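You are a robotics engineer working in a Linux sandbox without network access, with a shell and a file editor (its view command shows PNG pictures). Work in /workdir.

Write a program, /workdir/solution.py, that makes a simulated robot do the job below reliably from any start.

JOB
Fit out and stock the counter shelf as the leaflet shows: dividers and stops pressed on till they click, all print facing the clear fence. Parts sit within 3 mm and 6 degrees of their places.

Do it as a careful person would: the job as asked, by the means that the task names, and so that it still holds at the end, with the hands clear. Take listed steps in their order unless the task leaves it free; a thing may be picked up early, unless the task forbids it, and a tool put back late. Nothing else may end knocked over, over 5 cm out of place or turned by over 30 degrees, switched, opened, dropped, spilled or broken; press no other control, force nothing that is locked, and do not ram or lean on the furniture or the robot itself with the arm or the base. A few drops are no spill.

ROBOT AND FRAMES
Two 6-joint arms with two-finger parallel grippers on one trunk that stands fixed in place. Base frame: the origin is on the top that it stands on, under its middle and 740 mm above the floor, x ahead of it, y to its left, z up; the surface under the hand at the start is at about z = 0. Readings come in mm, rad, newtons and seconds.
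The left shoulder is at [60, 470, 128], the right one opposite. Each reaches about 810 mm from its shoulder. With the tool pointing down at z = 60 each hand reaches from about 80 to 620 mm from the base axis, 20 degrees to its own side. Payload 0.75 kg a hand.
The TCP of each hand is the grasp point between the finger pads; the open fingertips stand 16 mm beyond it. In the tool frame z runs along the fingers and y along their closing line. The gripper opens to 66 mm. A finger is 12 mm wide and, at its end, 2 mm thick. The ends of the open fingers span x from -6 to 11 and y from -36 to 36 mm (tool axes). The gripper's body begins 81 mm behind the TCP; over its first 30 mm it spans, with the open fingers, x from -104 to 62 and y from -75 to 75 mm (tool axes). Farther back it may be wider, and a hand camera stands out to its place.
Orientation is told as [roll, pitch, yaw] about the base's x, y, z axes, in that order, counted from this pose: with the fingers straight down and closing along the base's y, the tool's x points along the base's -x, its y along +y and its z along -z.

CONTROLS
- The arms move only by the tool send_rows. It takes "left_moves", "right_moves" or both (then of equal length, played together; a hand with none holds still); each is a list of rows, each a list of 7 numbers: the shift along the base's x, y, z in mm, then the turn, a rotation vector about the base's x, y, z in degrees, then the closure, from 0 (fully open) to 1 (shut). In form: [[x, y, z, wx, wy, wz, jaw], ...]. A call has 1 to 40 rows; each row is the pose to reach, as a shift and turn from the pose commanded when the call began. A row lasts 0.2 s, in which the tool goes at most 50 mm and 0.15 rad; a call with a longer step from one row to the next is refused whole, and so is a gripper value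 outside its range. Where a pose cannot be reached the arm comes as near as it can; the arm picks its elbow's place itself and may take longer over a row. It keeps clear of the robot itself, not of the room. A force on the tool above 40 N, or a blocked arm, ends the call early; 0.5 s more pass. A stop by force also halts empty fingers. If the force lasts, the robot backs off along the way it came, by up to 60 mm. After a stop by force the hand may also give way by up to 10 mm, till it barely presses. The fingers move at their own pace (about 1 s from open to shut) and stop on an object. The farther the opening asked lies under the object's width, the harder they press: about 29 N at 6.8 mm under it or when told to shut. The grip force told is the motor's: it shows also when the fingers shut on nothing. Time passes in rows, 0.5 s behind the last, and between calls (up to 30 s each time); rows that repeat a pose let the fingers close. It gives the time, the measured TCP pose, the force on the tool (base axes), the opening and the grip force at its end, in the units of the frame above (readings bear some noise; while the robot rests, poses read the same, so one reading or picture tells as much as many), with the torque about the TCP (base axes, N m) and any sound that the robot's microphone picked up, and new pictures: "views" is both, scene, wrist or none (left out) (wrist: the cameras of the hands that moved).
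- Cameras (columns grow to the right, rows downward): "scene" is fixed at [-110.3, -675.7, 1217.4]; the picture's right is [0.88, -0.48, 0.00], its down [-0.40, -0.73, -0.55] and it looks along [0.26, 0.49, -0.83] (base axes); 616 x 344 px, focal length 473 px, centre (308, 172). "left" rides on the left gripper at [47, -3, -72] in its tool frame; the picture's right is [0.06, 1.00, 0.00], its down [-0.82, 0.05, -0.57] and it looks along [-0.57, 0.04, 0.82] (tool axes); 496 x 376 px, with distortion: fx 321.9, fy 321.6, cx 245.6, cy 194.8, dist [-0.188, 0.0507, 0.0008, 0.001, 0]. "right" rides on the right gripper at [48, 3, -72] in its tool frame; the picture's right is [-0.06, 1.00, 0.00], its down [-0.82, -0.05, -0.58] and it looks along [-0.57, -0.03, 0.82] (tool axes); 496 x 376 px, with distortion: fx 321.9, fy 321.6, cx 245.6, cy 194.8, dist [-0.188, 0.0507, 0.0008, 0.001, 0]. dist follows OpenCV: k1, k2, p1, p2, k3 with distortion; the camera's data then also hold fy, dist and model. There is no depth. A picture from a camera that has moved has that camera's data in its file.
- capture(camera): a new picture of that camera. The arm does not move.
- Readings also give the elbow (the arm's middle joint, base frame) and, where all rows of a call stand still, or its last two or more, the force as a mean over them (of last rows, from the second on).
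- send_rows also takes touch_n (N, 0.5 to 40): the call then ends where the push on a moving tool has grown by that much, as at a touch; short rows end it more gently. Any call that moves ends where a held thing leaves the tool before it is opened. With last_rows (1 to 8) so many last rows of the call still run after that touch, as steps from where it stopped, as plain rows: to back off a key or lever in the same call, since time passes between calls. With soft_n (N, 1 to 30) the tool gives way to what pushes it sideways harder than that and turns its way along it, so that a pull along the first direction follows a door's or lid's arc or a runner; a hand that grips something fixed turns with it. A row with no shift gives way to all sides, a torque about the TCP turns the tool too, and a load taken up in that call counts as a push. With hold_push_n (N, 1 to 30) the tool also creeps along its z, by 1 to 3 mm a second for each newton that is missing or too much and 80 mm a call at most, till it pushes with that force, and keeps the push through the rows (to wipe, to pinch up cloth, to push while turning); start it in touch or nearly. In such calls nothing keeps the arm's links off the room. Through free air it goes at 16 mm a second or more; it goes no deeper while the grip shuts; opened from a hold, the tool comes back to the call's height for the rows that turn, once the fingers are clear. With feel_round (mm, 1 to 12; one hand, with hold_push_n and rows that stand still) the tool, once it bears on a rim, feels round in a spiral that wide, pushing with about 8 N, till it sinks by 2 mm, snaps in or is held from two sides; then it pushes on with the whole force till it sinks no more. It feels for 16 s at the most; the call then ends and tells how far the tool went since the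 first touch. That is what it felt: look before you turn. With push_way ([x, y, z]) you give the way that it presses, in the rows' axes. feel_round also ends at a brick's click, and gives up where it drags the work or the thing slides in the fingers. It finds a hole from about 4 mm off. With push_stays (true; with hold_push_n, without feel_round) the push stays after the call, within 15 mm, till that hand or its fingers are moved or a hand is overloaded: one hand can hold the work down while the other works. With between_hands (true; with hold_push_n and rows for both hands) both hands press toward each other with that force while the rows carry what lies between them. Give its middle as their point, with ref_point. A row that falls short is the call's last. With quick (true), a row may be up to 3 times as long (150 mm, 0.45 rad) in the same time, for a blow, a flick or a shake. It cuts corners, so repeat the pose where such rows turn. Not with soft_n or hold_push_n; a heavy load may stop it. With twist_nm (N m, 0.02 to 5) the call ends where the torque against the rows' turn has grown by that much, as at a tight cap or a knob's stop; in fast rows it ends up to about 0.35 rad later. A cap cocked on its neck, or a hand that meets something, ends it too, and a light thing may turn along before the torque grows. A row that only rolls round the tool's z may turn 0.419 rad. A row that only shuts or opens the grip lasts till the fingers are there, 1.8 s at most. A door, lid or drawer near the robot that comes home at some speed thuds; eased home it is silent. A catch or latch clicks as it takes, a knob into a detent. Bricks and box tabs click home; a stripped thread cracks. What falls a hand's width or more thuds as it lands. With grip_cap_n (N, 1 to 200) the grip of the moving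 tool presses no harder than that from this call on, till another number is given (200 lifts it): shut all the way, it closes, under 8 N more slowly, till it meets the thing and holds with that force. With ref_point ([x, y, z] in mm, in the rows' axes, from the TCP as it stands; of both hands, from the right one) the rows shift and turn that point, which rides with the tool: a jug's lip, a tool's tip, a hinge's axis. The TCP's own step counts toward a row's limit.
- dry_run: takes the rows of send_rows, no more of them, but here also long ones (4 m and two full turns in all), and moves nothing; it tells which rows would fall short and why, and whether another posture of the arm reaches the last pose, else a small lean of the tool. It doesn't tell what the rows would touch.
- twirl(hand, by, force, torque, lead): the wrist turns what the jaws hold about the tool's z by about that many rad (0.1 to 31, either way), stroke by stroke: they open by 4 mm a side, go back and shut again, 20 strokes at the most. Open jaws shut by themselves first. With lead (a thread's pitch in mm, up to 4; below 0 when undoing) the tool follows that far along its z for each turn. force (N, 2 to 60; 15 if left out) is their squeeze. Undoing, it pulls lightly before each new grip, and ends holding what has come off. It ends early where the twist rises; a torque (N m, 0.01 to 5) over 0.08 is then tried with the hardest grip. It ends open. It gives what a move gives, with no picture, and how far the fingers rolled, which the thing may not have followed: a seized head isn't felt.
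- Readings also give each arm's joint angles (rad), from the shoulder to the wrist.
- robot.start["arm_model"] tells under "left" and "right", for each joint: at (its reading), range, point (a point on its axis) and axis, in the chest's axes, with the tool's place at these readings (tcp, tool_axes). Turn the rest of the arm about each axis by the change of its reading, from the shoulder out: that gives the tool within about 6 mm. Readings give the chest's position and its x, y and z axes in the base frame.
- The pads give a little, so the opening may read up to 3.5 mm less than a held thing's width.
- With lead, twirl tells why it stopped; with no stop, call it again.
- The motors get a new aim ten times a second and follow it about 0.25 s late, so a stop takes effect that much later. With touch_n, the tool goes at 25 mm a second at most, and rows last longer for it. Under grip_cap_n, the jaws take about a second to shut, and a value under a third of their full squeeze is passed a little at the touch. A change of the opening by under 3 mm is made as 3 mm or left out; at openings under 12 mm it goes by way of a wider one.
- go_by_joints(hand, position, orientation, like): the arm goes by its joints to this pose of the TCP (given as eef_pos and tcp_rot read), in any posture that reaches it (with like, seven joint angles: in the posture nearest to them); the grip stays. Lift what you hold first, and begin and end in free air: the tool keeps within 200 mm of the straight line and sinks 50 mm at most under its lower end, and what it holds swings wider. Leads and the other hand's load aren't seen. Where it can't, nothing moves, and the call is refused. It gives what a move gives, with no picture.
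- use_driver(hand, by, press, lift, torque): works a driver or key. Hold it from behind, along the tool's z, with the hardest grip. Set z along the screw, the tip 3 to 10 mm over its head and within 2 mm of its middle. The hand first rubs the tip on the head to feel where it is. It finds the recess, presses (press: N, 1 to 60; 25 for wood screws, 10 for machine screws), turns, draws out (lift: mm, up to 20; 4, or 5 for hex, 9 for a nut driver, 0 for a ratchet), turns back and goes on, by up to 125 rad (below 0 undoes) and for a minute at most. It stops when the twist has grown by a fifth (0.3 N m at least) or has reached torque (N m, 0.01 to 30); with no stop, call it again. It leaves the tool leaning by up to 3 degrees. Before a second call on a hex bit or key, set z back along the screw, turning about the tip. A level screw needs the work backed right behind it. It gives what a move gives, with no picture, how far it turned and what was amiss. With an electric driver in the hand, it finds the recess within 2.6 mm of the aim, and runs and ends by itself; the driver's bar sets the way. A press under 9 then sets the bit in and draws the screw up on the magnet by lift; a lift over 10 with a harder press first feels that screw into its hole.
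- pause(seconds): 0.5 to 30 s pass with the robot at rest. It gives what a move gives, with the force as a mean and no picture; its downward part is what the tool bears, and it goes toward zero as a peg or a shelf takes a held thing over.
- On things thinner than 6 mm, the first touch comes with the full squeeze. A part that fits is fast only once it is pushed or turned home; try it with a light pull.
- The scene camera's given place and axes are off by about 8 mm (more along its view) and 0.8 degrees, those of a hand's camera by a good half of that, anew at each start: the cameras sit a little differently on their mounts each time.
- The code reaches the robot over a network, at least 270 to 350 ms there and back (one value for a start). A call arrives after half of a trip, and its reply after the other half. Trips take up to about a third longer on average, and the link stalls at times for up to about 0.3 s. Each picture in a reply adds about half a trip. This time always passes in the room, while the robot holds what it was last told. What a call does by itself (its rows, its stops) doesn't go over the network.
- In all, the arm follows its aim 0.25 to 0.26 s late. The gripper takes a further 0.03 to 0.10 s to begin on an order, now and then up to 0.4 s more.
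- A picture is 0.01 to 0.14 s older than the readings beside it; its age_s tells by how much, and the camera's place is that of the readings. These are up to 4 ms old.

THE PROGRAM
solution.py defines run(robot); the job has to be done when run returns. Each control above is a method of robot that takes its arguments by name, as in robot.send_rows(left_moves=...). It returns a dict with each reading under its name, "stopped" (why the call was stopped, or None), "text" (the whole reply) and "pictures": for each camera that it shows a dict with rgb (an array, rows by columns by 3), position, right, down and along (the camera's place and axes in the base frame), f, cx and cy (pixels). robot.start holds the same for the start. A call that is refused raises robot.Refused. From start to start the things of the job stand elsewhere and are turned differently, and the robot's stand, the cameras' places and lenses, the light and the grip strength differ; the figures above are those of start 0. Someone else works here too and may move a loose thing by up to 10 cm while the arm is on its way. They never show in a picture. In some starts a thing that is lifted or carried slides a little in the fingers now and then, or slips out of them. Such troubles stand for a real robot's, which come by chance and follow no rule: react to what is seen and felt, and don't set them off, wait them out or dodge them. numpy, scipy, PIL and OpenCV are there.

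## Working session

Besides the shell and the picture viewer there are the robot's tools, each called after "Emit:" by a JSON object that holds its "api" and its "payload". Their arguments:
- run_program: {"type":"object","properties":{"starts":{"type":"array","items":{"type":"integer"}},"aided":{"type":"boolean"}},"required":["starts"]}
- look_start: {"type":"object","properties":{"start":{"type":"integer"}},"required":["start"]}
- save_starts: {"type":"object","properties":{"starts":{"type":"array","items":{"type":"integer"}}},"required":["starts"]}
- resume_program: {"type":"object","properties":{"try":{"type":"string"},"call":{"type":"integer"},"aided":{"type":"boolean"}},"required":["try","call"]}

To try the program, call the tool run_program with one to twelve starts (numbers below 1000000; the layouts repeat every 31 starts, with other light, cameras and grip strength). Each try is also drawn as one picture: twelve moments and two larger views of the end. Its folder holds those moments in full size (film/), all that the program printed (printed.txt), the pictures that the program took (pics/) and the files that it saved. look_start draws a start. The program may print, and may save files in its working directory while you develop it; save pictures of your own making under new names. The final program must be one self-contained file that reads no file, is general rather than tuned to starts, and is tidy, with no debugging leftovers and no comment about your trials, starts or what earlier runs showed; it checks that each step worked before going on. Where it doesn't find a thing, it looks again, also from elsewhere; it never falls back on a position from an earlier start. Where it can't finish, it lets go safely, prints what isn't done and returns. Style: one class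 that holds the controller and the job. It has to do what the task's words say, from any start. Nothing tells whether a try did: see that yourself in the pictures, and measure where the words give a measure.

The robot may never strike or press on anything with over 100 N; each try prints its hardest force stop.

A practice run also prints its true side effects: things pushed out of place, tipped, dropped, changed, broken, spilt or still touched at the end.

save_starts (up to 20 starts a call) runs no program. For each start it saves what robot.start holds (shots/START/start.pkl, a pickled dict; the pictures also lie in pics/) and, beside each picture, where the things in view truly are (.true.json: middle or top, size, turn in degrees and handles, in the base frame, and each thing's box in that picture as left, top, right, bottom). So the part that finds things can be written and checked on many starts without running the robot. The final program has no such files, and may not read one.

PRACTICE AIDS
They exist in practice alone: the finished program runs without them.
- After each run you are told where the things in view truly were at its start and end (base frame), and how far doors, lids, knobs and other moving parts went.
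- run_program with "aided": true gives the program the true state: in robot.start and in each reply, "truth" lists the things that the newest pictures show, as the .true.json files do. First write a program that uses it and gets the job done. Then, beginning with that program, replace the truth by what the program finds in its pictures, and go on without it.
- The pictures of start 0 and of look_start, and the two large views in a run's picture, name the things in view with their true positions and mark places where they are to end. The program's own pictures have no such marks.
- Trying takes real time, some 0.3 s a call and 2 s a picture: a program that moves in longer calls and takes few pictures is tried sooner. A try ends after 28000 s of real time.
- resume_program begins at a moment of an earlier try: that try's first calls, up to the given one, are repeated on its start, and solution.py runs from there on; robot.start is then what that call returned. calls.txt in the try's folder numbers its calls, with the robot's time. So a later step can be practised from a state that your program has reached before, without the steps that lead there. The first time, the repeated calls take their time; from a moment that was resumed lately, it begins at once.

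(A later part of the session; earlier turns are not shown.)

```bash
cd /workdir && sed -n 314,436p runs/084_start275/say.txt | cut -c1-230
```

```text
    print blue 0.27
  sits_right(blue [ 10 -32  18] ) -> True [-0.5  0.6  0.4] true [ 10. -32.  63.] yaw 0 tilt 0
== red #637
  read_print(red) #637 t1140 r653
    refit red v133r 0.88/189 [-0.7  0.1 -0.7] [-0.3  0.9 -0.3]  alt[0.88, 0.63]
    print red 0.50
plan(red) -> way(0.0 rightg(x0 c0.0) > rightg(x0 c0.0))
pick_up(right red g(x0 c0.0)) #685 t1159 r672
  refit red v134r 0.92/81 [-0.2 -0.3  1.4] [-0.  -0.4  0.2] 
  refit red v135r 0.88/92 [-0.1 -0.  -0.5] [ 0.  -0.2 -0.1] 
insert(right [ 89 -32  18]) #698 t1197 r678
  refit red v136r 0.90/88 [-0.  -0.  -0.1] [ 0.5  0.1 -0.4] 
  measure None [ 91.9 -31.2 118.7] [-2.  -1.1 -0.5] true [ 92. -31. 119.] yaw 0 tilt 3
  glide 1 [ 0.6 -0.9 20.1] yaw 0.34 F [ 0.8  0.8 -0.2]
  register(view137 red) -> True 0.84/82
  refit shelf v137l 0.70/898 [-1.4 -2.3  1.2] [0.9 0.  0.2] 
  register(view137 shelf) -> True 0.70/897
  refit red v138r 0.88/161 [-0. -0. -0.] [-0.1  0.1  0. ] 
  measure view137 [ 87.9 -33.1  74.6] [-0.7 -1.2  0.5] true [ 90. -34.  74.] yaw 0 tilt 1
    glide 1 [-1.   0.3 14.9] yaw -0.19 F [ 2.   2.8 -2.2]
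    settle 5 [ 0.2 -0.1 14. ] yaw 0.21 F [ 2.7  2.6 -2.5]
    glide 1 [-0.6 -0.9 11. ] yaw -0.30 F [-1.2 -1.   6. ]
    press (7, 0) [-0.7 -0.9 10.9] yaw -0.30 F [1.4 0.8 6.7]
    press (7, 2) [-0.4 -1.3 10.8] yaw -0.19 F [2.  2.1 5.5]
    press (7, 3.5) [ 1.1 -1.3 10. ] yaw -0.19 F [0.9 1.5 7.5]
  enter(right [ 89 -32  18] 0) -> False
  glide 1 [ 2.9 -3.  15.8] yaw -0.19 F [-0.9  0.3 -4.2]
  register(view139 red) -> True 0.63/82
  refit shelf v139l 0.74/1138 [-3.6 -3.5 -2.3] [0.1 0.8 0.8] 
  register(view139 shelf) -> True 0.74/1140
  refit red v140r 0.77/168 [-0.  -0.9  0.2] [-2.2  0.1 -0.1] 
  measure view139 [ 89.5 -33.6  73.9] [ 0.4 -3.2 -0.4] true [ 94. -36.  72.] yaw 0 tilt 3
    glide 1 [-2.3  0.9 16.2] yaw 0.05 F [ 2.7  3.  -2.3]
    settle 4 [ 0.1 -0.3 14.4] yaw 0.21 F [ 2.3  1.8 -2.3]
    glide 1 [-2.5  0.2 12.9] yaw 0.21 F [-1.7 -1.5 11.5]
    press (7, 0) [-2.5  0.3 13. ] yaw 0.21 F [-0.2  1.1  5.3]
    press (7, 2) [-1.3 -0.3 13.1] yaw 0.11 F [-0.8 -0.5  7.1]
    press (7, 3.5) [-0.8 -0.4 13.1] yaw 0.05 F [-0.6 -0.1 10.8]
  enter(right [ 89 -32  18] 0) -> False
  glide 1 [ 1.7 -1.1 16.1] yaw -0.17 F [-0.4 -0.8 -3.2]
  register(view141 red) -> True 0.75/82
  refit shelf v141l 0.70/835 [-0.7 -0.8  2.1] [0.6 0.1 0.4] 
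  register(view141 shelf) -> True 0.70/835
  refit red v142r 0.85/130 [ 0.  -0.4  0.2] [-1.2 -0.1  0. ] 
  measure view141 [ 88.8 -32.6  71.2] [-0.2 -1.7 -0.7] true [ 95. -35.  70.] yaw 0 tilt 2
    glide 1 [-1.4  1.5 14.8] yaw 0.07 F [ 0.7  3.8 -3. ]
    settle 1 [ 0.1 -0.1 14.6] yaw 0.09 F [ 1.5  1.7 -3.6]
    glide 1 [-1.1 -0.  12. ] yaw 0.04 F [-2.8 -0.1 11.8]
    press (7, 0) [-1.1 -0.  12. ] yaw 0.04 F [0.6 1.5 6.2]
    press (7, 2) [-0.4 -0.9 12.1] yaw 0.34 F [-0.8  0.7  6.8]
    press (7, 3.5) [ 0.1 -1.  12. ] yaw 0.22 F [-0.3  0.9  9.9]
  enter(right [ 89 -32  18] 0) -> False
  glide 1 [ 0.1 -2.1 17. ] yaw 0.13 F [-0.6  0.9 -5. ]
  register(view143 red) -> True 0.69/84
  refit shelf v143l 0.74/1112 [ 0.1  0.9 -1. ] [-0.   0.1 -0.1] 
  register(view143 shelf) -> True 0.74/1111
  refit red v144r 0.85/125 [ 0.  -0.3  0.3] [-1.7 -0.  -0. ] 
  measure view143 [ 90.1 -34.2  74.1] [-0.8 -1.5  0.6] true [ 96. -37.  72.] yaw 1 tilt 2
    glide 1 [ 0.   2.2 15.5] yaw 0.12 F [ 3.9  2.6 -2.4]
    settle 3 [ 0.3 -0.2 14.2] yaw 0.27 F [ 1.   1.5 -1.2]
    glide 1 [-1.1  0.  13.2] yaw 0.30 F [-1.4 -4.7 12.7]
    press (7, 0) [-0.8 -0.3 13. ] yaw -0.01 F [ 0.7 -0.7  6. ]
    press (7, 2) [-0.5 -0.4 13. ] yaw -0.29 F [ 0.3  0.3 10.3]
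    press (7, 3.5) [-0.6 -0.5 13. ] yaw -0.07 F [ 1.1 -1.2 11.5]
  enter(right [ 89 -32  18] 0) -> False
  glide 1 [ 1.  -2.4 16.3] yaw 0.14 F [ 0.5 -0.2 -4.3]
  register(view145 red) -> True 0.83/81
  refit shelf v145l 0.70/819 [-0.   0.7  2.3] [0.7 0.3 0.3] 
  register(view145 shelf) -> True 0.70/818
  refit red v146r 0.88/122 [-0.1 -0.5 -0. ] [-0.4  0.1  0.1] 
  measure view145 [ 89.4 -34.6  71. ] [ 0.2 -1.6 -0.2] true [ 95. -37.  70.] yaw 0 tilt 1
    glide 1 [-2.5  0.6 15.6] yaw 0.17 F [ 1.5  3.  -2.1]
    settle 6 [-0.2 -0.3 13.8] yaw -0.15 F [ 2.1  2.2 -2.6]
    glide 1 [-2.2 -0.5 12. ] yaw -0.30 F [-1.9  0.7  6.9]
    press (7, 0) [-2.1 -0.4 12. ] yaw -0.24 F [0.3 1.2 5.1]
    press (7, 2) [-0.2 -1.4 11.9] yaw 0.01 F [-0.3  1.  10.2]
    press (7, 3.5) [ 0.6 -1.6 11.9] yaw 0.24 F [-1.6  0.4  9.9]
  enter(right [ 89 -32  18] 0) -> False
  glide 1 [ 0.5 -1.5 18.1] yaw -0.11 F [ 0.3  1.6 -5.7]
  register(view147 red) -> True 0.67/85
  refit shelf v147l 0.74/1107 [-0.   0.9 -1.2] [-0.1 -0.  -0.1] 
  register(view147 shelf) -> True 0.74/1107
  refit red v148r 0.84/125 [-0.  -0.4  0.3] [-1.9 -0.1 -0.1] 
  measure view147 [ 92.2 -34.1  74.7] [ 0.1 -1.9  0. ] true [ 96. -36.  73.] yaw 0 tilt 1
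    glide 1 [ 1.2  2.5 14.2] yaw 0.25 F [-0.1  0.2 -0.3]
    settle 8 [-0.4 -0.9 13.3] yaw 0.12 F [-0.7  0.4  1.2]
    glide 1 [-1.3 -0.5 12.7] yaw -0.22 F [-3.1 -2.7 15.5]
    press (7, 0) [-1.2 -0.6 12.7] yaw -0.33 F [-1.1  2.2  6.1]
    press (7, 2) [-0.9 -0.5 12.6] yaw -0.36 F [ 0.1  1.7 10.3]
    press (7, 3.5) [-0.1 -0.8 12.6] yaw -0.24 F [-0.6  0.2 11.2]
  enter(right [ 89 -32  18] 0) -> False
  glide 1 [ 3.4 -0.7 15.1] yaw -0.08 F [ 0.1  1.1 -4.7]
  TROUBLE the red does not go home
recover() #790 t1365 r767
== red #792
plan(red) -> way(0.0 rightg(x0 c0.0) > rightg(x0 c0.0))
insert(right [ 89 -32  18]) #808 t1368 r772
  refit red v149r 0.95/48 [ 0.1 -0.6  0. ] [-1.4 -0.1  0.1] 
  measure None [ 90.7 -32.9 122.2] [-0.2 -2.1 -0.5] true [ 95. -34. 120.] yaw 0 tilt 2
  glide 1 [ 1.1 -1.4 19.1] yaw 0.35 F [ 0.1  0.4 -0.5]
  refit shelf v151r 0.76/84 [3.3 2.4 1.3] [-0.4 -0.1 -0.2] 
  register(view150 shelf) -> True 0.70/876
  refit red v151r 0.78/118 [-0.  -0.2 -0.1] [-0.3  0.1  0. ] 
  measure view150 [ 92.8 -36.6  71.1] [-0.8 -0.3  0.6] true [ 93. -37.  71.] yaw 1 tilt 1
    glide 1 [ 1.8 -1.  13.1] yaw -0.45 F [-3.1 -2.8 -2. ]
    settle 3 [ 0.   0.1 13.9] yaw -0.22 F [-0.6 -1.  -1.9]
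    glide 1 [-0.2  0.6  8.9] yaw -0.13 F [ 0.8 -0.5 -0.9]
    press (7, 0) [ 2.6 -2.2  5.9] yaw -0.07 F [ 0.2  1.4 -0.7]
  enter(right [ 89 -32  18] 0) -> True
    glide 1 [0.3 0.  0.1] yaw -0.11 F [-0.6 -1.3  8.6]
    register(view152 red) -> False 0.85/38
    register(view152 shelf) -> True 0.70/873
    refit red v153r 0.89/82 [ 0.1 -0.   0.1] [-0.1 -0.1  0.1] 
    measure view152 [ 89.3 -32.9  55.4] [ 0.2 -0.2  0.2] true [ 89. -33.  56.] yaw 0 tilt 0
    settle 1 [ 0.4 -0.1  0. ] yaw 0.22 F [-2.1 -3.3  9. ]
  push_home(right [ 89 -32  18] ) -> True
    register(view154 shelf) -> True 0.70/875
    register(view155 shelf) -> True 0.73/273
    refit red v154l 0.79/143 [0.3 1.  0.4] [ 0.   0.3 -0. ] 
    print red 0.23
  sits_right(red [ 89 -32  18] ) -> True [-0.6  0.   0.4] true [ 88. -32.  56.] yaw 0 tilt 0
review() #832 t1413 r792
    register(view156 shelf) -> True 0.68/904
```

```bash
cd /workdir && cat src/f_job.py
```

```text
    # ------------------------------------------------------------ planning

    def doubt(self, hand, T):
        """The added cost of a tool pose near those at which something has gone wrong or had to be set down."""
        return DOUBT * sum(other is hand and pose_gap(T, at) < 30 for other, at in self.setbacks)

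    def holds(self, thing, poses, grasps, rise=RISE, hands=None, releasing=False, room=2.5):
        """The holds (hand, grasp, pose on the shelf) in which a hand can come down at these poses, easiest first."""
        solids, found, tight = np.array(self.solids(thing)), [], 0
        for grasp, hand, T in itertools.product(grasps, hands or self.hands, poses):
            opening = grasp.width + RELEASE if releasing else grasp.opening
            q = reaching_joints(hand.arm, T @ grasp.pose, opening, solids, rise, room)
            if q is not None and (not cramped(hand.arm, q) or (tight < 16 and self.permits(hand, q))):
                found.append(Record(hand=hand, grasp=grasp, seat=inverse(self.shelf.pose) @ T,
                                    cost=grasp.cost + strain(q) + self.doubt(hand, T @ grasp.pose)))
                tight += cramped(hand.arm, q)
        return by_cost(found)

    def beginnings(self, thing, grasps=grasps_at, room=2.5):
        T = self.pose_of(thing)
        held = [Record(hand=hand, grasp=hand.grasp, cost=0.0) for hand in self.hands if hand.held is thing]
        return held or self.holds(thing, [T], grasps(thing.kind, T), room=room)

    def endings(self, thing, seat):
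        kind, rise = thing.kind, HOLDS[thing.kind].hover
        goals = [self.shelf.pose @ seat @ way for way in EITHER_WAY[:2 - (kind in PRINTED)]]
        found = [hold for hand in self.hands if hand.held is thing and fit_to_insert(kind, hand.grasp)
                 for hold in self.holds(thing, goals, [hand.grasp], rise, [hand], True)]
        grasps = [grasp for grasp in STANDING_GRASPS[kind] if fit_to_insert(kind, grasp)]
        return by_cost(found + self.holds(thing, goals, grasps, rise, None, True))

    def bare_spots(self, thing, rest, gap, reserved):
        """Poses on the bare table for the thing in this rest: this far from others, and outside the reserved solids."""
        cells = plan_cells((60, -540), (560, 330), 0, 6)
        bare = cv2.morphologyEx(np.uint8(bare_table(self.views, cells) > .55), cv2.MORPH_CLOSE, np.ones((3, 3)))
        room = 6 * cv2.distanceTransform(np.pad(bare, 1), cv2.DIST_L2, 3)[1:-1, 1:-1]
        spots = cells[::5, ::5][room[::5, ::5] > 12 + .6 * norm(SHAPES[thing.kind].high[:2])]
        solids = np.array(self.solids() if gap > 50 else self.solids(thing))
        for spot in sorted(spots, key=lambda spot: norm(spot[:2] - (280, 0))):
            for degrees in range(0, 360, 30):
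                T = on_table(*spot[:2], degrees) @ rest
                own = solids_of(thing.kind, T)
                if clearance(own, solids, gap + 1) > gap and clearance(own, reserved) > 12:
                    yield T

    def relay(self, thing, firsts, takers, cost, gap=18, reserved=()):
        """The way to a spot on the table where one of the takers (holds), if any are named, can take the thing up."""
        solids = np.array(self.solids(thing))

        def serves(hold, T, room):
            arm, tool = hold.hand.arm, T @ hold.grasp.pose
            q = reaching_joints(arm, tool, hold.grasp.opening, solids, room=room)
            return q is not None and not (cramped(arm, q) or strain(q) or self.doubt(hold.hand, tool))

        if firsts and not (takers and thing.kind in PANELS):
            for T in itertools.islice(self.bare_spots(thing, firsts[0].grasp.rest, gap, reserved), 900):
                rest = next((taker.grasp.cost + taker.cost for taker in takers[:8] if serves(taker, T, 8)), None)
                for first in firsts[:8] if rest is not None or not takers else ():
                    if serves(first, T, 6):
                        return make_way(thing, cost + first.cost + (rest or 0), first, spot=T)
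        return make_way(thing)

    def meetings(self, thing, giver, taker):
        return (T for T in meeting_poses(thing.kind, giver, taker, np.array(self.solids(thing)))
                if not self.doubt(giver.hand, T @ giver.grasp.pose))

    def passing(self, thing, firsts, lasts, limit):
        """The cheapest way from one hand to the other that costs less than the limit."""
        pairs = [(first, last) for first, last in itertools.product(firsts, lasts)
                 if first.hand is not last.hand and DETOUR + first.cost + last.cost < limit]
        pairs.sort(key=lambda pair: pair[0].cost + pair[1].cost)
        for first, last in itertools.islice((pair for pair in pairs[:40000] if can_share(*pair)), 30):
            if next(self.meetings(thing, first, last), None) is not None:
                return make_way(thing, DETOUR + first.cost + last.cost, first, last)
        return make_way(thing)

    def best_way(self, thing, firsts, lasts):
        """The cheapest way from a first hold to a last: direct, by a spot on the table, or from hand to hand."""
        way = cheapest(make_way(thing, first.cost + last.cost, first, last)
                       for first, last in itertools.product(firsts, lasts)
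                       if first.hand is last.hand and first.grasp is last.grasp)
        if firsts and stands(firsts[0].grasp.rest) and DETOUR + firsts[0].cost + lasts[0].cost < way.cost:
            way = cheapest([way, self.relay(thing, firsts, lasts, DETOUR)])
        return cheapest([way, self.passing(thing, [first for first in firsts if first.grasp.square], lasts, way.cost)])

    def detours(self, thing, firsts, lasts):
        """Ways that only prepare the next step: for the other hand to take the thing, or to make room round it."""
        T = self.pose_of(thing)
        if firsts:
            other = self.other(firsts[0].hand)
            takers = [Record(hand=other, grasp=grasp, cost=grasp.cost, seat=None)
                      for grasp in grasps_at(thing.kind, firsts[0].grasp.rest)]
            yield self.relay(thing, firsts, takers, HARD + lasts[0].cost)
            backs = [last for last in lasts if last.hand is not other][:60]
            givers_back = [taker for taker in takers if any(can_share(taker, last) for last in backs)]
            way = self.passing(thing, firsts[:120], givers_back, np.inf)
            yield make_way(thing, way.cost + HARD + lasts[0].cost, way.first, way.last)
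        if any(hand.held for hand in self.hands):
            return
        for blocker in self.things:
            if blocker is not thing and blocker.kind in PLACES and blocker.base is None and not blocker.lost:
                if norm(blocker.pose[:2, 3] - T[:2, 3]) < 240:
                    yield self.making_room(thing, blocker, lasts)
        if not firsts:
            yield self.relay(thing, self.beginnings(thing, skewed_grasps), lasts if stands(T) else [], HARD)

    def making_room(self, thing, blocker, lasts):
        """The way that sets the blocker aside, if the thing can be taken without it."""
        blocker.lost = True
        freed = self.best_way(thing, self.beginnings(thing), lasts)
        blocker.lost = False
        for gap, cost in ((75, 1.5 * DETOUR), (45, HARD), (22, HARD)) if freed.cost < HARD else ():
            gripper = self.pose_of(thing) @ freed.first.grasp.pose @ gripper_solids(FULL_OPENING)
            way = self.relay(blocker, self.beginnings(blocker), [], cost + freed.cost, gap, gripper)
            if way.first:
                return way
        return make_way(blocker)

    def nudging(self, thing):
        """The way to nudge a part that lies on its face to a pose at which the fingers can take it."""
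        kind, T, solids = thing.kind, self.pose_of(thing), np.array(self.solids(thing))

        def room(path):
            return clearance([solids_of(kind, shift(z=z) @ each) for each in path for z in (0, 6)], solids)

        least, firsts = min(2, room([T])) - 3, {}
        for spot, grasps in nudges(kind, T) if abs(T[2, 1]) > .55 else ():
            path = screw_path(T, spot)
            if room(path) > least and room([spot]) > -1.5 and self.holds(thing, [spot], grasps_at(kind, spot))[10:]:
                if id(grasps) not in firsts:
                    firsts[id(grasps)] = self.holds(thing, [T], grasps)
                for first in firsts[id(grasps)]:
                    tools = trailing(first.grasp, path)
                    if (clearance(tools[-1] @ gripper_solids(0), solids_of(kind, spot)) > -8
                            and all(reaching_joints(first.hand.arm, tool, 0, solids) is not None for tool in tools)):
                        return make_way(thing, HARD, first, spot=spot)
        return make_way(thing)

    def rescue(self, thing, lasts):
        """The way for a part that lies askew: by any grasp to the other hand or, failing that, onto the table."""
        firsts = (self.beginnings(thing, loose_grasps) or self.beginnings(thing, loose_grasps, .2))[:120]
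        takers = [Record(hand=hand, grasp=grasp, cost=HARD + grasp.cost, seat=None)
                  for hand in self.hands for grasp in STANDING_GRASPS[thing.kind]]
        lies_well = firsts and grasps_at(thing.kind, firsts[0].grasp.rest)
        return cheapest([self.best_way(thing, firsts, lasts), self.passing(thing, firsts, takers, np.inf),
                         self.relay(thing, firsts, [], HARD if lies_well else 3 * HARD)])

    def over_shelf(self, thing):
        a, b, _ = SHAPES['shelf'].high
        space = solid(self.shelf.pose, (-a, -b, DECK), (a, b, 150))
        return clearance(solids_of(thing.kind, self.pose_of(thing)), space) < 0

    def next_of(self, kind):
        """The parts of this kind that come next: one in a hand, else any astray on the shelf, else all loose ones."""
        loose = [thing for thing in self.things if thing.kind == kind and not thing.lost and not thing.home]
        return [hand.held for hand in self.hands if hand.held] or list(filter(self.over_shelf, loose)) or loose

    def plan(self, kind):
        """The best next move for a part of this kind, beginning with the seat that is hardest to reach."""
        things = self.next_of(kind)
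        require(things, f'a {kind} was not found')
        require(not self.shelf.lost, 'the shelf was not found')
        if way := self.shelf_shift():
            return way
        if things[0].kind not in self.lacking():
            return self.way_aside(things[0])
        kind = things[0].kind
        if not things[0].print_known:
            self.read_print(things[0])
        choices = [lasts for seat in self.free_seats(kind) if (lasts := self.endings(things[0], seat))]
        require(choices, f'no hand reaches the place of the {kind}')
        lasts = min(choices, key=lambda lasts: (lasts[0].cost > DETOUR, len(lasts)))
        starts = sorted(((thing, self.beginnings(thing)) for thing in things), key=lambda start: -len(start[1]))
        way = make_way(None)
        for thing, firsts in starts:
            if way.cost > DETOUR + lasts[0].cost:
                way = cheapest([way, self.best_way(thing, firsts, lasts)])
        for thing, firsts in starts:
            if way.first is None or (thing is starts[0][0] and way.cost > HARD + lasts[0].cost):
                way = cheapest([way, *self.detours(thing, firsts, lasts)])
            if way.first is None:
                way = self.rescue(thing, lasts)
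            if way.first is None and thing.base is None:
                way = self.nudging(thing)
        if way.first is None and things[0].base is None:
            self.lose(things[CHANCE.integers(len(things))])
        require(way.first, f'there is no way to bring the {kind} to its place')
        return way

    def way_aside(self, thing):
        """The way for a held thing to a free spot on the table or, for a panel, back into its holder if it can."""
        firsts = self.beginnings(thing)
        for way in EITHER_WAY if thing.kind in PANELS else ():
            rack = self.holder.pose @ RACKED[thing.kind] @ way
            if cheapest(self.holds(thing, [rack], [firsts[0].grasp], RISE, [firsts[0].hand], True)).cost < DOUBT:
                return make_way(thing, 0.0, firsts[0], spot=rack)
        way = cheapest(self.relay(thing, firsts, [], 1 / gap, gap) for gap in (75, 18))
        require(way.first, f'there is no room to set the {thing.kind} down')
        return way

    def seats_cost(self, shelf):
        """How hard the hardest of the free seats is to reach with the shelf at this pose."""
        solids = np.array([*self.fixtures, *shelf @ self.shape_of(self.shelf).solids])

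        def cost_of(kind, seat):
            cost, rise = 2 * HARD, HOLDS[kind].hover
            for grasp, hand in itertools.product(STANDING_GRASPS[kind], self.hands):
                if grasp.cost < cost and fit_to_insert(kind, grasp):
                    q = reaching_joints(hand.arm, shelf @ seat @ grasp.pose, grasp.width + RELEASE, solids, rise)
                    cost = cost if q is None else min(cost, grasp.cost + strain(q))
            return cost

        return max(cost_of(kind, seat) for kind in PLACES for seat in self.free_seats(kind))

    def shelf_shift(self):
        """The way to slide the shelf a little, held by a rail, if one of its seats is all but out of reach."""
        if any(hand.held for hand in self.hands) or any(thing.home for thing in self.things) or self.unslid[2:]:
            return None
        cost, solids = self.seats_cost(self.shelf.pose), np.array(self.solids(self.shelf))
        origin, shelf = [*self.unslid, self.shelf.pose][0], self.shape_of(self.shelf).solids
        spots = [origin @ shift(*apply(about('z', degrees), (part * SHELF_LEEWAY, 0, 0)))
                 for part in (1, .8, .6) for degrees in range(0, 360, 20) if cost > HARD / 2]
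        way = cheapest(make_way(None, self.seats_cost(spot) + norm((spot - origin)[:3, 3]) / 6, spot=spot)
                       for spot in spots if clearance(spot @ shelf, solids) > 8)
        for hold in self.beginnings(self.shelf) if way.cost < cost - DOUBT else ():
            if reaching_joints(hold.hand.arm, way.spot @ hold.grasp.pose, hold.grasp.opening, solids) is not None:
                return make_way(self.shelf, way.cost, hold, spot=way.spot)
        return None

    # ------------------------------------------------------------ handling

    def grips(self, hand):
        return max(1.0, hand.grasp.width - 6) < hand.opening < hand.grasp.width + (4 if hand.grasp.square else 14)

    def close_on(self, hand, thing, grasp):
        """Takes the open fingers to the thing, shuts them on it and tells its pose in the hand."""
        goal = self.pose_of(thing) @ grasp.pose
        arrived = self.glide(hand, goal, 8)
        touched = self.reply['stopped'] or norm(hand.force) > 17
        if touched and thing.base is None and thing is not self.shelf:
            self.lose(thing)
        require(arrived and not touched, f'the way to the {thing.kind} is blocked')
< truncated lines 244-360 >
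...n(taker, thing, grasp))
        self.let_go(giver, -RISE * self.pose_of(giver)[:3, 2])
        self.park(giver)

    def set_down(self, hand, spot):
        thing = hand.held
        self.approach(hand, spot @ inverse(thing.pose), RISE)
        self.look_at_load(hand, [self.capture(hand)])
        for height in (6, -2):
            self.glide(hand, shift(z=height) @ spot @ inverse(thing.pose), 8)
        self.put(thing, shift(*(self.pose_of(thing) - spot)[:2, 3]) @ spot, None)
        self.let_go(hand, UP * RISE)
        self.setbacks.append(self.attempt)

    # ------------------------------------------------------------ fitting

    def over(self, hand, seat, height):
        """The tool's pose that holds its load this high over the seat."""
        return self.shelf.pose @ shift(z=height) @ seat @ inverse(hand.held.pose)

    def height_over(self, thing, seat):
        return (inverse(self.shelf.pose @ seat) @ self.pose_of(thing))[2, 3]

    def call_witness(self, hand, target, axis, earlier=()):
        """A view by the other hand along this axis of the load, with the shelf if it can, unlike the earlier ones."""
        thing, T, shelf = hand.held, self.pose_of(hand.held), self.shape_of(self.shelf)
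        round_load, round_shelf, load = self.solids(thing), self.solids(self.shelf), SHAPES[thing.kind]
        lower_part = shape_from(load.rows[load.points[:, 2] < 92], load.solids)

        def worth(view):
            in_line = .1 + abs(T[:3, axis] @ unit(view.pose[:3, 3] - target))
            return (in_line ** 2 * view_worth(view, lower_part, T, round_load) * (100 + apart(view, earlier))
                    * (.2 + view_worth(view, shelf, self.shelf.pose, round_shelf)) ** .5)

        return self.look_at(target, worth)

    def call_witnesses(self, hand, seat, earlier):
        """Views of the load over its seat: onto its face and, as the tall header may lean, first along that."""
        axes, target = (0, 1) if hand.held.kind == 'header' else (1,), apply(self.shelf.pose @ seat, 15 * UP)
        return [view for axis in axes if (view := self.call_witness(hand, target, axis, earlier))]

    def look_at_panel(self, hand):
        """Measures a held panel face on, by the other hand: it sags and slides, and its own hand sees only its edge."""
        thing = hand.held
        middle = apply(self.pose_of(thing), SHAPES[thing.kind].middle)
        if thing.kind in PANELS and (witness := self.call_witness(hand, middle, 1)):
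            self.register(witness, self.shelf)
            self.refit([witness], thing, PANEL_IN_HAND, 40)
            hand.grasp = held_grasp(hand.grasp, thing.pose)

    def measure(self, hand, witnesses):
        """Corrects the poses of the shelf and of the hand's load by its own view and those of any witnesses."""
        own, items = self.capture(hand), (hand.held, self.shelf)
        if len(visible_samples(own, self.shape_of(self.shelf), self.shelf.pose, self.solids(self.shelf))) > 80:
            self.expect(own, self.shelf)
        elif witnesses and self.register(aligned := Record(**vars(witnesses[-1])), hand.held):
            if self.refit([aligned], self.shelf, ON_TABLE):
                witnesses[-1].pose = aligned.pose
            else:
                self.expect(witnesses[-1], self.shelf)
        witnesses = [view for view in witnesses if self.register(view, self.shelf)]
        self.look_at_load(hand, [own, *witnesses])
        if witnesses:
            bodies = [Record(shape=self.shape_of(item), pose=self.pose_of(item), guess=self.pose_of(item),
                             spread=spread, blockers=self.solids(item))
                      for item, spread in zip(items, (IN_HAND, NEAR_GUESS))]
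            fit_together(own, witnesses, bodies, self.pose_of(hand) @ shift(*TIP), FREE)
            for item, body in zip(items, bodies):
                self.put(item, body.pose, item.base)

    def press(self, hand, seat, force, sway=0.0):
        """Pushes the load straight down on its seat with this force; the wrist can sway it round a circle meanwhile."""
        q = solve_joints(hand.arm, self.over(hand, seat, self.height_over(hand.held, seat)), hand.q)
        q = hand.q if q is None else q
        J = jacobian_at(hand.arm, q, hand.held.pose[:3, 3])
        aim = q + hand.lead - J[2] * force / 1000 / STIFFNESS
        circle = [sway * np.array([np.cos(t), np.sin(t)]) for t in np.linspace(0, 2 * np.pi, 11) if sway]
        swayed = [aim + np.r_[0, 0, 0, np.linalg.lstsq(J[:2, 3:5], point, rcond=.1)[0], 0] for point in circle]
        self.send(hand, [aim, *swayed, aim, aim])

    def enter(self, hand, seat, end):
        """Lowers the load into its place, feeling round for it. False if it stays on the rim.

        A panel can go in by the corner at one end first; that is then slid to the end of the slot.
        """
        thing, entry = hand.held, HOLDS[hand.held.kind].entry
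        first, inside = tipped(thing.kind, seat, end, 4), entry - 3.5 - 4 * abs(end)
        self.glide(hand, self.over(hand, first, entry + 3), 6)
        corner = apply(thing.pose, (end * SHAPES[thing.kind].high[0], 0, 0))
        self.settle(hand, self.over(hand, first, entry + 3), corner)
        self.glide(hand, self.over(hand, first, inside - .5), 3)
        force = 7
        for sway in (0, 2, 3.5):
            if self.height_over(thing, first) > inside:
                self.press(hand, first, force, sway)
                force += 4 * (thing.kind in PANELS and hand.force[2] < 4)
        entered = self.clicked or self.height_over(thing, first) < inside
        if entered and end:
            self.glide(hand, self.over(hand, tipped(thing.kind, seat, end, -3), inside), 3)
            self.glide(hand, self.over(hand, seat @ shift(2 * end), entry - 9), 3)
        return entered

    def push_home(self, hand, seat, witnesses):
        """Presses harder and harder till the load clicks; one that has no catch is lowered till it stands."""
        if hand.held.kind in CLICKING:
            for force in (10, 16, 21, 26, 31, 36, 42, 48):
                if not self.clicked and hand.force[2] < 30:
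                    self.press(hand, seat, force, 1.0 * (force > 30))
            return self.clicked
        for height in (*range(HOLDS[hand.held.kind].entry - 10, 3, -6), -2):
            if self.height_over(hand.held, seat) < height + 10:
                self.glide(hand, self.over(hand, seat, height), 4)
        for force in (8, 12):
            if self.height_over(hand.held, seat) > 3 and hand.force[2] < 4:
                self.press(hand, seat, force)
        self.measure(hand, [self.capture(view.hand) for view in witnesses[:1]])
        if hand.held.kind in PACK_SIZES and self.height_over(hand.held, seat) < 4:
            self.settle(hand, self.over(hand, seat, -.7), hand.held.pose[:3, 3], STANDING)
        return self.in_place(hand.held, seat)

    def in_place(self, thing, seat):
        T, (a, b, _) = inverse(self.shelf.pose @ seat) @ self.pose_of(thing), SHAPES[thing.kind].high
        return (norm(T[:2, 3]) < (2.4 if thing.kind in PACK_SIZES else 4.5) and norm(turn_vector(T)) < .085
                and apply(T, rectangle(0, 0, a, b, 0))[:, 2].max() < (2.5 if thing.kind in CLICKING else 6))

    def sits_right(self, thing, seat, views):
        """Measures a part that has been let go on the shelf, and tells whether it's in its place."""
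        self.put(thing, self.pose_of(thing), None)
        views = [view for view in views if view and self.register(view, self.shelf)]
        if views and not self.refit(views, thing, ON_SHELF):
            self.lose(thing)
            return False
        self.put(thing, self.pose_of(thing), self.shelf)
        thing.lost = False
        if thing.kind in PRINTED and print_evidence(views, thing.kind, self.pose_of(thing), self.solids(thing)) < -.3:
            thing.print_known = False
        return thing.print_known and self.in_place(thing, seat)

    def insert(self, hand, seat):
        thing, hold = hand.held, HOLDS[hand.held.kind]
        self.approach(hand, self.over(hand, seat, 0), hold.hover)
        self.measure(hand, [])
        self.look_at_panel(hand)
        require(clearance(self.over(hand, seat, 0) @ GRIPPER_BODY, self.solids(thing)) > 0,
                f'the {thing.kind} has turned too far in the fingers')
        if thing.kind in PACK_SIZES:
            self.glide(hand, self.over(hand, seat, hold.hover - 8))
            self.settle(hand, self.over(hand, seat, hold.hover - 8), thing.pose[:3, 3], FAIR)
        require(self.glide(hand, self.over(hand, seat, hold.entry + 9), 8), f'the place of the {thing.kind} is blocked')
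        witnesses, self.clicked = [], False
        for end, aside in PANEL_TRIES if thing.kind in PANELS else [(0, 0)] * 6:
            witnesses, aim = self.call_witnesses(hand, seat, witnesses), seat @ shift(y=aside)
            self.measure(hand, witnesses)
            if self.enter(hand, aim, end) and self.push_home(hand, aim, witnesses):
                break
            self.relax(hand)
            require(self.glide(hand, self.over(hand, seat, hold.entry + 7), 6), f'the {thing.kind} is hard to lift off')
        else:
            require(False, f'the {thing.kind} does not go home')
        off = (inverse(self.shelf.pose) @ self.pose_of(thing) - seat)[:2, 3]
        thing.base, thing.pose = self.shelf, shift(*off) @ seat if thing.kind in PACK_SIZES else seat
        self.let_go(hand, UP * RISE)
        thing.home = self.clicked or self.sits_right(thing, seat, [self.capture(each) for each in self.hands
                                                                   if each is hand or witnesses])
        require(thing.home, f'the {thing.kind} does not sit right')

    def review(self):
        """Looks over the printed parts, or over all if a catch was heard to let go."""
        popped, self.popped = self.popped, False
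        for thing in self.things:
            if thing.home and (popped or thing.kind in PRINTED):
                seat = min((place @ way for place in PLACES[thing.kind] for way in EITHER_WAY),
                           key=lambda T: norm(T - thing.pose))
                T, views = thing.pose, []
                for _ in range(2):
                    views.append(self.view_of(thing, views))
                    thing.base, thing.pose = self.shelf, T
                    if self.sits_right(thing, seat, views):
                        break
                else:
                    thing.home = False

    # ------------------------------------------------------------ the job

    def free_seats(self, kind):
        taken = [thing.pose[0, 3] for thing in self.things if thing.kind == kind and thing.home]
        return [seat for seat in PLACES[kind] if all(abs(seat[0, 3] - x) > 10 for x in taken)]

    def lacking(self):
        """The kinds of part that the first unfinished step of the leaflet still lacks."""
        return next(filter(None, ([kind for kind in step if self.free_seats(kind)] for step in STEPS)), [])

    def pick_cost(self, kind):
        things = [thing for thing in self.next_of(kind) if thing.kind == kind]
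        holds = (hold for thing in things for hold in self.beginnings(thing))
        return -1 if any(map(self.over_shelf, things)) else cheapest(holds).cost

    def advance(self, kind):
        """Brings one part to its place, or a step nearer to that."""
        way = self.plan(kind)
        hand, thing = way.first.hand, way.thing
        if thing is self.shelf:
            return self.slide_shelf(hand, way.first.grasp, way.spot)
        if way.first.grasp.width == 0:
            return self.nudge(hand, thing, way.first.grasp, way.spot)
        if hand.held is None:
            self.pick_up(hand, thing, way.first.grasp)
        if way.spot is not None:
            return self.set_down(hand, way.spot)
        if way.last.hand is not hand:
            self.hand_over(hand, way.last)
        return way.last.seat is None or self.insert(way.last.hand, way.last.seat)

    def back_off(self):
        """After a trouble: notes what has left the fingers, and lifts the hands clear."""
        self.setbacks += [self.attempt] if self.attempt else []
        for hand in self.hands:
            if hand.held and not self.grips(hand):
                self.lose(hand.held)
                hand.held = None
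            elif hand.held:
                hand.held.pose = inverse(hand.grasp.pose)
            if lowest(self.pose_of(hand) @ hand_solids(hand)) < FLOOR:
                self.relax(hand)
                self.glide(hand, shift(z=RISE) @ self.pose_of(hand))

    def recover(self):
        """Backs off and looks for what is lost."""
        self.back_off()
        if any(thing.lost for thing in self.things if thing.kind in PANELS) and not self.inspect(self.holder):
            self.lose(self.holder)
        for thing in 2 * self.things:
            if thing.lost and (thing.kind not in PLACES or thing.kind in self.lacking()):
                self.search_again(thing)

    def fit_next(self):
        self.attempt, kinds = None, self.lacking()
        self.advance(min(kinds, key=self.pick_cost) if kinds[1:] else kinds[0])
        if self.popped or (kinds[0] in PRINTED and not any(self.free_seats(kind) for kind in kinds)):
            self.review()

    def put_down(self, hand):
        """Frees the hand of its load: at a good spot, or else where it is, once it has been lowered till it touches."""
        for _ in range(3):
            if hand.held and not self.succeeds(lambda: self.set_down(hand, self.way_aside(hand.held).spot)):
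                self.succeeds(self.back_off)
        if hand.held:
            height = lowest(self.pose_of(hand) @ hand_solids(hand))
            self.glide(hand, shift(z=-height) @ self.pose_of(hand), 5, touch_n=8)
            self.put(hand.held, self.pose_of(hand.held), None)
            self.let_go(hand, UP * RISE)

    def succeeds(self, action):
        try:
            action()
        except (RuntimeError, ValueError, LookupError, self.robot.Refused) as trouble:
            print(f'Trouble: {trouble}.')
            return False
        return True

    def work(self):
        patience, fitted = PATIENCE * self.succeeds(self.survey), 0
        while patience > 0 and self.lacking():
            patience -= 1
            if not self.succeeds(self.fit_next):
                self.succeeds(self.recover)
            if (count := sum(thing.home for thing in self.things)) > fitted:
                patience, fitted = PATIENCE, count
        for hand in self.hands:
            self.succeeds(lambda hand=hand: self.put_down(hand))
            self.succeeds(lambda hand=hand: self.park(hand))
        undone = [f'{count} x {kind}' for kind in PLACES if (count := len(self.free_seats(kind)))]
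        print(f'Not done: {", ".join(undone)}.' if undone else 'The shelf is fitted out and stocked.')


def run(robot):
    ShelfFitter(robot).work()
```

```bash
cd /workdir && ls runs/084_start275 | head -30; ls runs/084_start275/pics | sed -n 130,160p; grep -n "def look_at_load" -A32 src/*.py; grep -n "def refit" -A32 src/e_control.py; grep -n "def register" -A25 src/e_control.py
```

```text
calls.txt
film
film.png
log.pkl
m101.pkl
m104.pkl
m107.pkl
m109.pkl
m116.pkl
m118.pkl
m120.pkl
m126.pkl
m128.pkl
m130.pkl
m136.pkl
m138.pkl
m140.pkl
m142.pkl
m144.pkl
m146.pkl
m148.pkl
m149.pkl
m151.pkl
m153.pkl
m162.pkl
m166.pkl
m168.pkl
m54.pkl
m56.pkl
m62.pkl
211_right.png
216_left.json
216_left.png
217_right.json
217_right.png
231_left.json
231_left.png
234_left.json
234_left.png
242_left.json
242_left.png
245_right.json
245_right.png
247_right.json
247_right.png
258_right.json
258_right.png
262_left.json
262_left.png
263_right.json
263_right.png
287_left.json
287_left.png
289_left.json
289_left.png
295_left.json
295_left.png
298_right.json
298_right.png
300_right.json
300_right.png
src/f_job.py:334:    def look_at_load(self, hand, views):
src/f_job.py-335-        """Corrects the pose of what the hand holds by these views, the first of which is its own.
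src/f_job.py-336-
src/f_job.py-337-        The search widens till the fit is good enough; less is asked where the hand sees only a thin part's edge.
src/f_job.py-338-        """
src/f_job.py-339-        thing, score = hand.held, 0.0
src/f_job.py-340-        require(self.grips(hand), f'the {thing.kind} has left the fingers')
src/f_job.py-341-        for scale, tries in ((.25, 4), (1, 12), (3, 60))[len(views) > 1:]:
src/f_job.py-342-            if score < (GOOD_SCORE if hand.grasp.width > 12 else LEAST_SCORE):
src/f_job.py-343-                spread = IN_HAND * (scale, 1, scale, 1, scale, 1)
src/f_job.py-344-                score = self.refit(views, thing, spread, tries, max(LEAST_SCORE, score + .07)) or score
src/f_job.py-345-        hand.grasp = held_grasp(hand.grasp, thing.pose)
src/f_job.py-346-
src/f_job.py-347-    def hand_over(self, giver, hold):
src/f_job.py-348-        thing, planned, taker, grasp = giver.held, giver.grasp.pose, hold.hand, hold.grasp
src/f_job.py-349-        meeting = next(self.meetings(thing, Record(hand=giver, grasp=giver.grasp), hold), None)
src/f_job.py-350-        require(meeting is not None, f'the hands cannot meet at the {thing.kind}')
src/f_job.py-351-        self.approach(giver, meeting @ giver.grasp.pose, 0)
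src/f_job.py-352-        self.look_at_load(giver, [self.capture(giver)])
src/f_job.py-353-        require(norm(turn_vector(planned @ thing.pose)) < .2, f'the {thing.kind} has turned in the fingers')
src/f_job.py-354-        self.look_at_panel(giver)
src/f_job.py-355-        self.set_opening(taker, grasp.opening)
src/f_job.py-356-        spread = PANEL_EDGE_ON if thing.kind in PANELS else IN_OTHER_HAND
src/f_job.py-357-        for move, back in ((self.travel, 1.5 * RISE), (self.glide, .8 * RISE)):
src/f_job.py-358-            require(move(taker, self.pose_of(thing) @ grasp.pose @ shift(z=-back)), f'no path to the held {thing.kind}')
src/f_job.py-359-            require(self.refit([self.capture(taker)], thing, spread, 14), f'the held {thing.kind} is not seen')
src/f_job.py-360-        self.carry(taker, thing, self.close_on(taker, thing, grasp))
src/f_job.py-361-        self.let_go(giver, -RISE * self.pose_of(giver)[:3, 2])
src/f_job.py-362-        self.park(giver)
src/f_job.py-363-
src/f_job.py-364-    def set_down(self, hand, spot):
src/f_job.py-365-        thing = hand.held
src/f_job.py-366-        self.approach(hand, spot @ inverse(thing.pose), RISE)
206:    def refit(self, views, thing, spread, tries=8, least=LEAST_SCORE):
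207-        """Corrects the thing's pose by the views and tells the fit's score: zero if they don't show it near there."""
208-        T, shape = self.pose_of(thing), self.shape_of(thing)
209-        held = any(thing.base is hand for hand in self.hands)
210-        level = shift(*apply(T, SHAPES[thing.kind].middle)) @ about('z', heading(T))
211-        frame = self.pose_of(thing.base) @ shift(*TIP) if held else level
212-        guesses = [T] if thing.print_known else [T, *look_alikes(thing.kind, T)]
213-        fit = max((best_fit(views, shape, guess, frame, spread, tries, WIDE, self.solids(thing)) for guess in guesses),
214-                  key=lambda fit: fit.score)
215-        seen = fit.score > least and fit.count > 15
216-        if seen:
217-            self.put(thing, fit.pose, thing.base)
218-        return seen * fit.score
219-
220-    def register(self, view, thing):
221-        """Corrects the view's pose by a thing. False if it doesn't show the thing."""
222-        T = self.pose_of(thing)
223-        fit = best_fit([view], self.shape_of(thing), T, view.pose, 1.5 * TRUE_VIEW, 6, WIDE, self.solids(thing))
224-        seen = fit.score > LEAST_SCORE and fit.count > (100 if thing is self.shelf else 40)
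225-        if seen:
226-            view.pose = T @ inverse(fit.pose) @ view.pose
227-        return seen
228-
229-    def sweep(self, hand, stations):
230-        """Views of the table from stations given as radius and azimuth about the shoulder, and the hand's roll."""
231-        views, side = [], SIDE[hand.name]
232-        for radius, azimuth, roll in stations:
233-            place = apply(on_table(*hand.model.points[1][:2], -side * azimuth), (radius, 0, 305))
234-            views.append(self.look_from(hand, [tool_pose(place, -side * (azimuth + roll))]))
235-        self.park(hand)
236-        return [view for view in views if view]
237-
238-    # ------------------------------------------------------------ taking stock
220:    def register(self, view, thing):
221-        """Corrects the view's pose by a thing. False if it doesn't show the thing."""
222-        T = self.pose_of(thing)
223-        fit = best_fit([view], self.shape_of(thing), T, view.pose, 1.5 * TRUE_VIEW, 6, WIDE, self.solids(thing))
224-        seen = fit.score > LEAST_SCORE and fit.count > (100 if thing is self.shelf else 40)
225-        if seen:
226-            view.pose = T @ inverse(fit.pose) @ view.pose
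227-        return seen
228-
229-    def sweep(self, hand, stations):
230-        """Views of the table from stations given as radius and azimuth about the shoulder, and the hand's roll."""
231-        views, side = [], SIDE[hand.name]
232-        for radius, azimuth, roll in stations:
233-            place = apply(on_table(*hand.model.points[1][:2], -side * azimuth), (radius, 0, 305))
234-            views.append(self.look_from(hand, [tool_pose(place, -side * (azimuth + roll))]))
235-        self.park(hand)
236-        return [view for view in views if view]
237-
238-    # ------------------------------------------------------------ taking stock
239-
240-    def survey(self):
241-        """Calibrates the hands and looks over the table."""
242-        for hand in self.hands:
243-            self.park(hand)
244-        for hand in self.hands:
245-            for yaw in (0, -60, 60):
```

```bash
cd /workdir && ls runs/084_start275/pics/*.png | sed 's/.*\///' | awk -F_ '$1>=660 && $1<=800' | tr '\n' ' '; cat mont.py; grep -n "def best_fit" -B2 -A28 src/*.py | cut -d: -f2- | cut -c1-160;  grep -n "def fit_together" -A48 src/*.py | cut -c1-180
```

```text
661_right.png 669_right.png 674_left.png 675_right.png 686_left.png 687_right.png 691_left.png 692_right.png 697_right.png 744_right.png 749_right.png 756_right.png 761_left.png 762_right.png 777_left.png 778_right.png 791_left.png 792_right.png import sys,cv2,numpy as np,glob
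def mont(files,dst,cols=3,s=1,rot=False,crop=None):
    ims=[]
    for f in files:
        im=cv2.imread(f) if isinstance(f,str) else f
        if crop: im=im[crop[1]:crop[3],crop[0]:crop[2]]
        if rot: im=np.ascontiguousarray(im[::-1,::-1])
        im=cv2.resize(im,None,fx=s,fy=s,interpolation=cv2.INTER_CUBIC if s>=1 else cv2.INTER_AREA)
        if isinstance(f,str): cv2.putText(im,'/'.join(f.split('/')[-3::2])[:-4],(2,12),0,.45,(0,255,255),1)
        ims.append(im)
    H=max(i.shape[0] for i in ims);W=max(i.shape[1] for i in ims)
    rows=(len(ims)+cols-1)//cols
    o=np.zeros((rows*H,cols*W,3),np.uint8)
    for k,im in enumerate(ims): o[k//cols*H:k//cols*H+im.shape[0],k%cols*W:k%cols*W+im.shape[1]]=im
    cv2.imwrite(dst,o)
if __name__=='__main__':
    a=sys.argv
    mont(a[5:],a[1],int(a[2]),float(a[3]),a[4]=='r')
src/c_vision.py-198-
src/c_vision.py-199-
200:def best_fit(views, shape, guess, frame, spread, tries, reaches=(8, 4, 2), blockers=()):
src/c_vision.py-201-    """The best of several fits that begin at poses scattered round the guess."""
src/c_vision.py-202-    draws = np.random.default_rng(0).normal(size=(tries, 6)) * spread * .7
src/c_vision.py-203-    draws[0] = 0
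src/c_vision.py-204-    fits = [fit_shape(views, shape, guess, frame, spread, reaches, blockers, twisted(frame, d, guess)) for d in draws]
src/c_vision.py-205-    most = max(fit.count for fit in fits) + 1
 fit.score * min(1, 1.25 * fit.count / most)
src/c_vision.py-207-               - norm(twist_in(frame, fit.pose, guess) / spread) ** 2 / (most + 40))
src/c_vision.py:179:def fit_together(own, witnesses, bodies, frame, spread):
src/c_vision.py-180-    """Refines the bodies (shape, pose, guess, spread, blockers) and the witnesses' poses, which have this spread."""
src/c_vision.py-181-    movers = [*bodies, *witnesses]
src/c_vision.py-182-    prior = np.diag(1 / np.ravel([body.spread for body in bodies] + [spread] * len(witnesses)) ** 2)
src/c_vision.py-183-    blocks = np.eye(len(prior)).reshape(len(movers), 6, -1)
src/c_vision.py-184-    for view in witnesses:
src/c_vision.py-185-        view.guess = view.pose
src/c_vision.py-186-    for reach in (3, 2):
src/c_vision.py-187-        seen = [(view, body, block - eye, edges)
src/c_vision.py-188-                for body, block in zip(bodies, blocks)
src/c_vision.py-189-                for view, eye in zip([own, *witnesses], [0, *blocks[len(bodies):]])
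src/c_vision.py-190-                if (edges := edges_of(view, body.shape, body.pose, reach, body.blockers))]
src/c_vision.py-191-        for width in widths(reach):
src/c_vision.py-192-            H, g = prior.copy(), -prior @ np.ravel([twist_in(frame, mover.pose, mover.guess) for mover in movers])
src/c_vision.py-193-            for view, body, block, edges in seen:
src/c_vision.py-194-                terms = edge_terms(view, body.shape, body.pose, edges, frame, width)
src/c_vision.py-195-                H, g = H + block.T @ terms[0] @ block, g + block.T @ terms[1]
src/c_vision.py-196-            for mover, twist in zip(movers, np.linalg.solve(H, g).reshape(-1, 6)):
src/c_vision.py-197-                mover.pose = rigid(twisted(frame, twist, mover.pose))
src/c_vision.py-198-
src/c_vision.py-199-
src/c_vision.py-200-def best_fit(views, shape, guess, frame, spread, tries, reaches=(8, 4, 2), blockers=()):
src/c_vision.py-201-    """The best of several fits that begin at poses scattered round the guess."""
src/c_vision.py-202-    draws = np.random.default_rng(0).normal(size=(tries, 6)) * spread * .7
src/c_vision.py-203-    draws[0] = 0
src/c_vision.py-204-    fits = [fit_shape(views, shape, guess, frame, spread, reaches, blockers, twisted(frame, d, guess)) for d in draws]
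src/c_vision.py-205-    most = max(fit.count for fit in fits) + 1
src/c_vision.py-206-    return max(fits, key=lambda fit: fit.score * min(1, 1.25 * fit.count / most)
src/c_vision.py-207-               - norm(twist_in(frame, fit.pose, guess) / spread) ** 2 / (most + 40))
```

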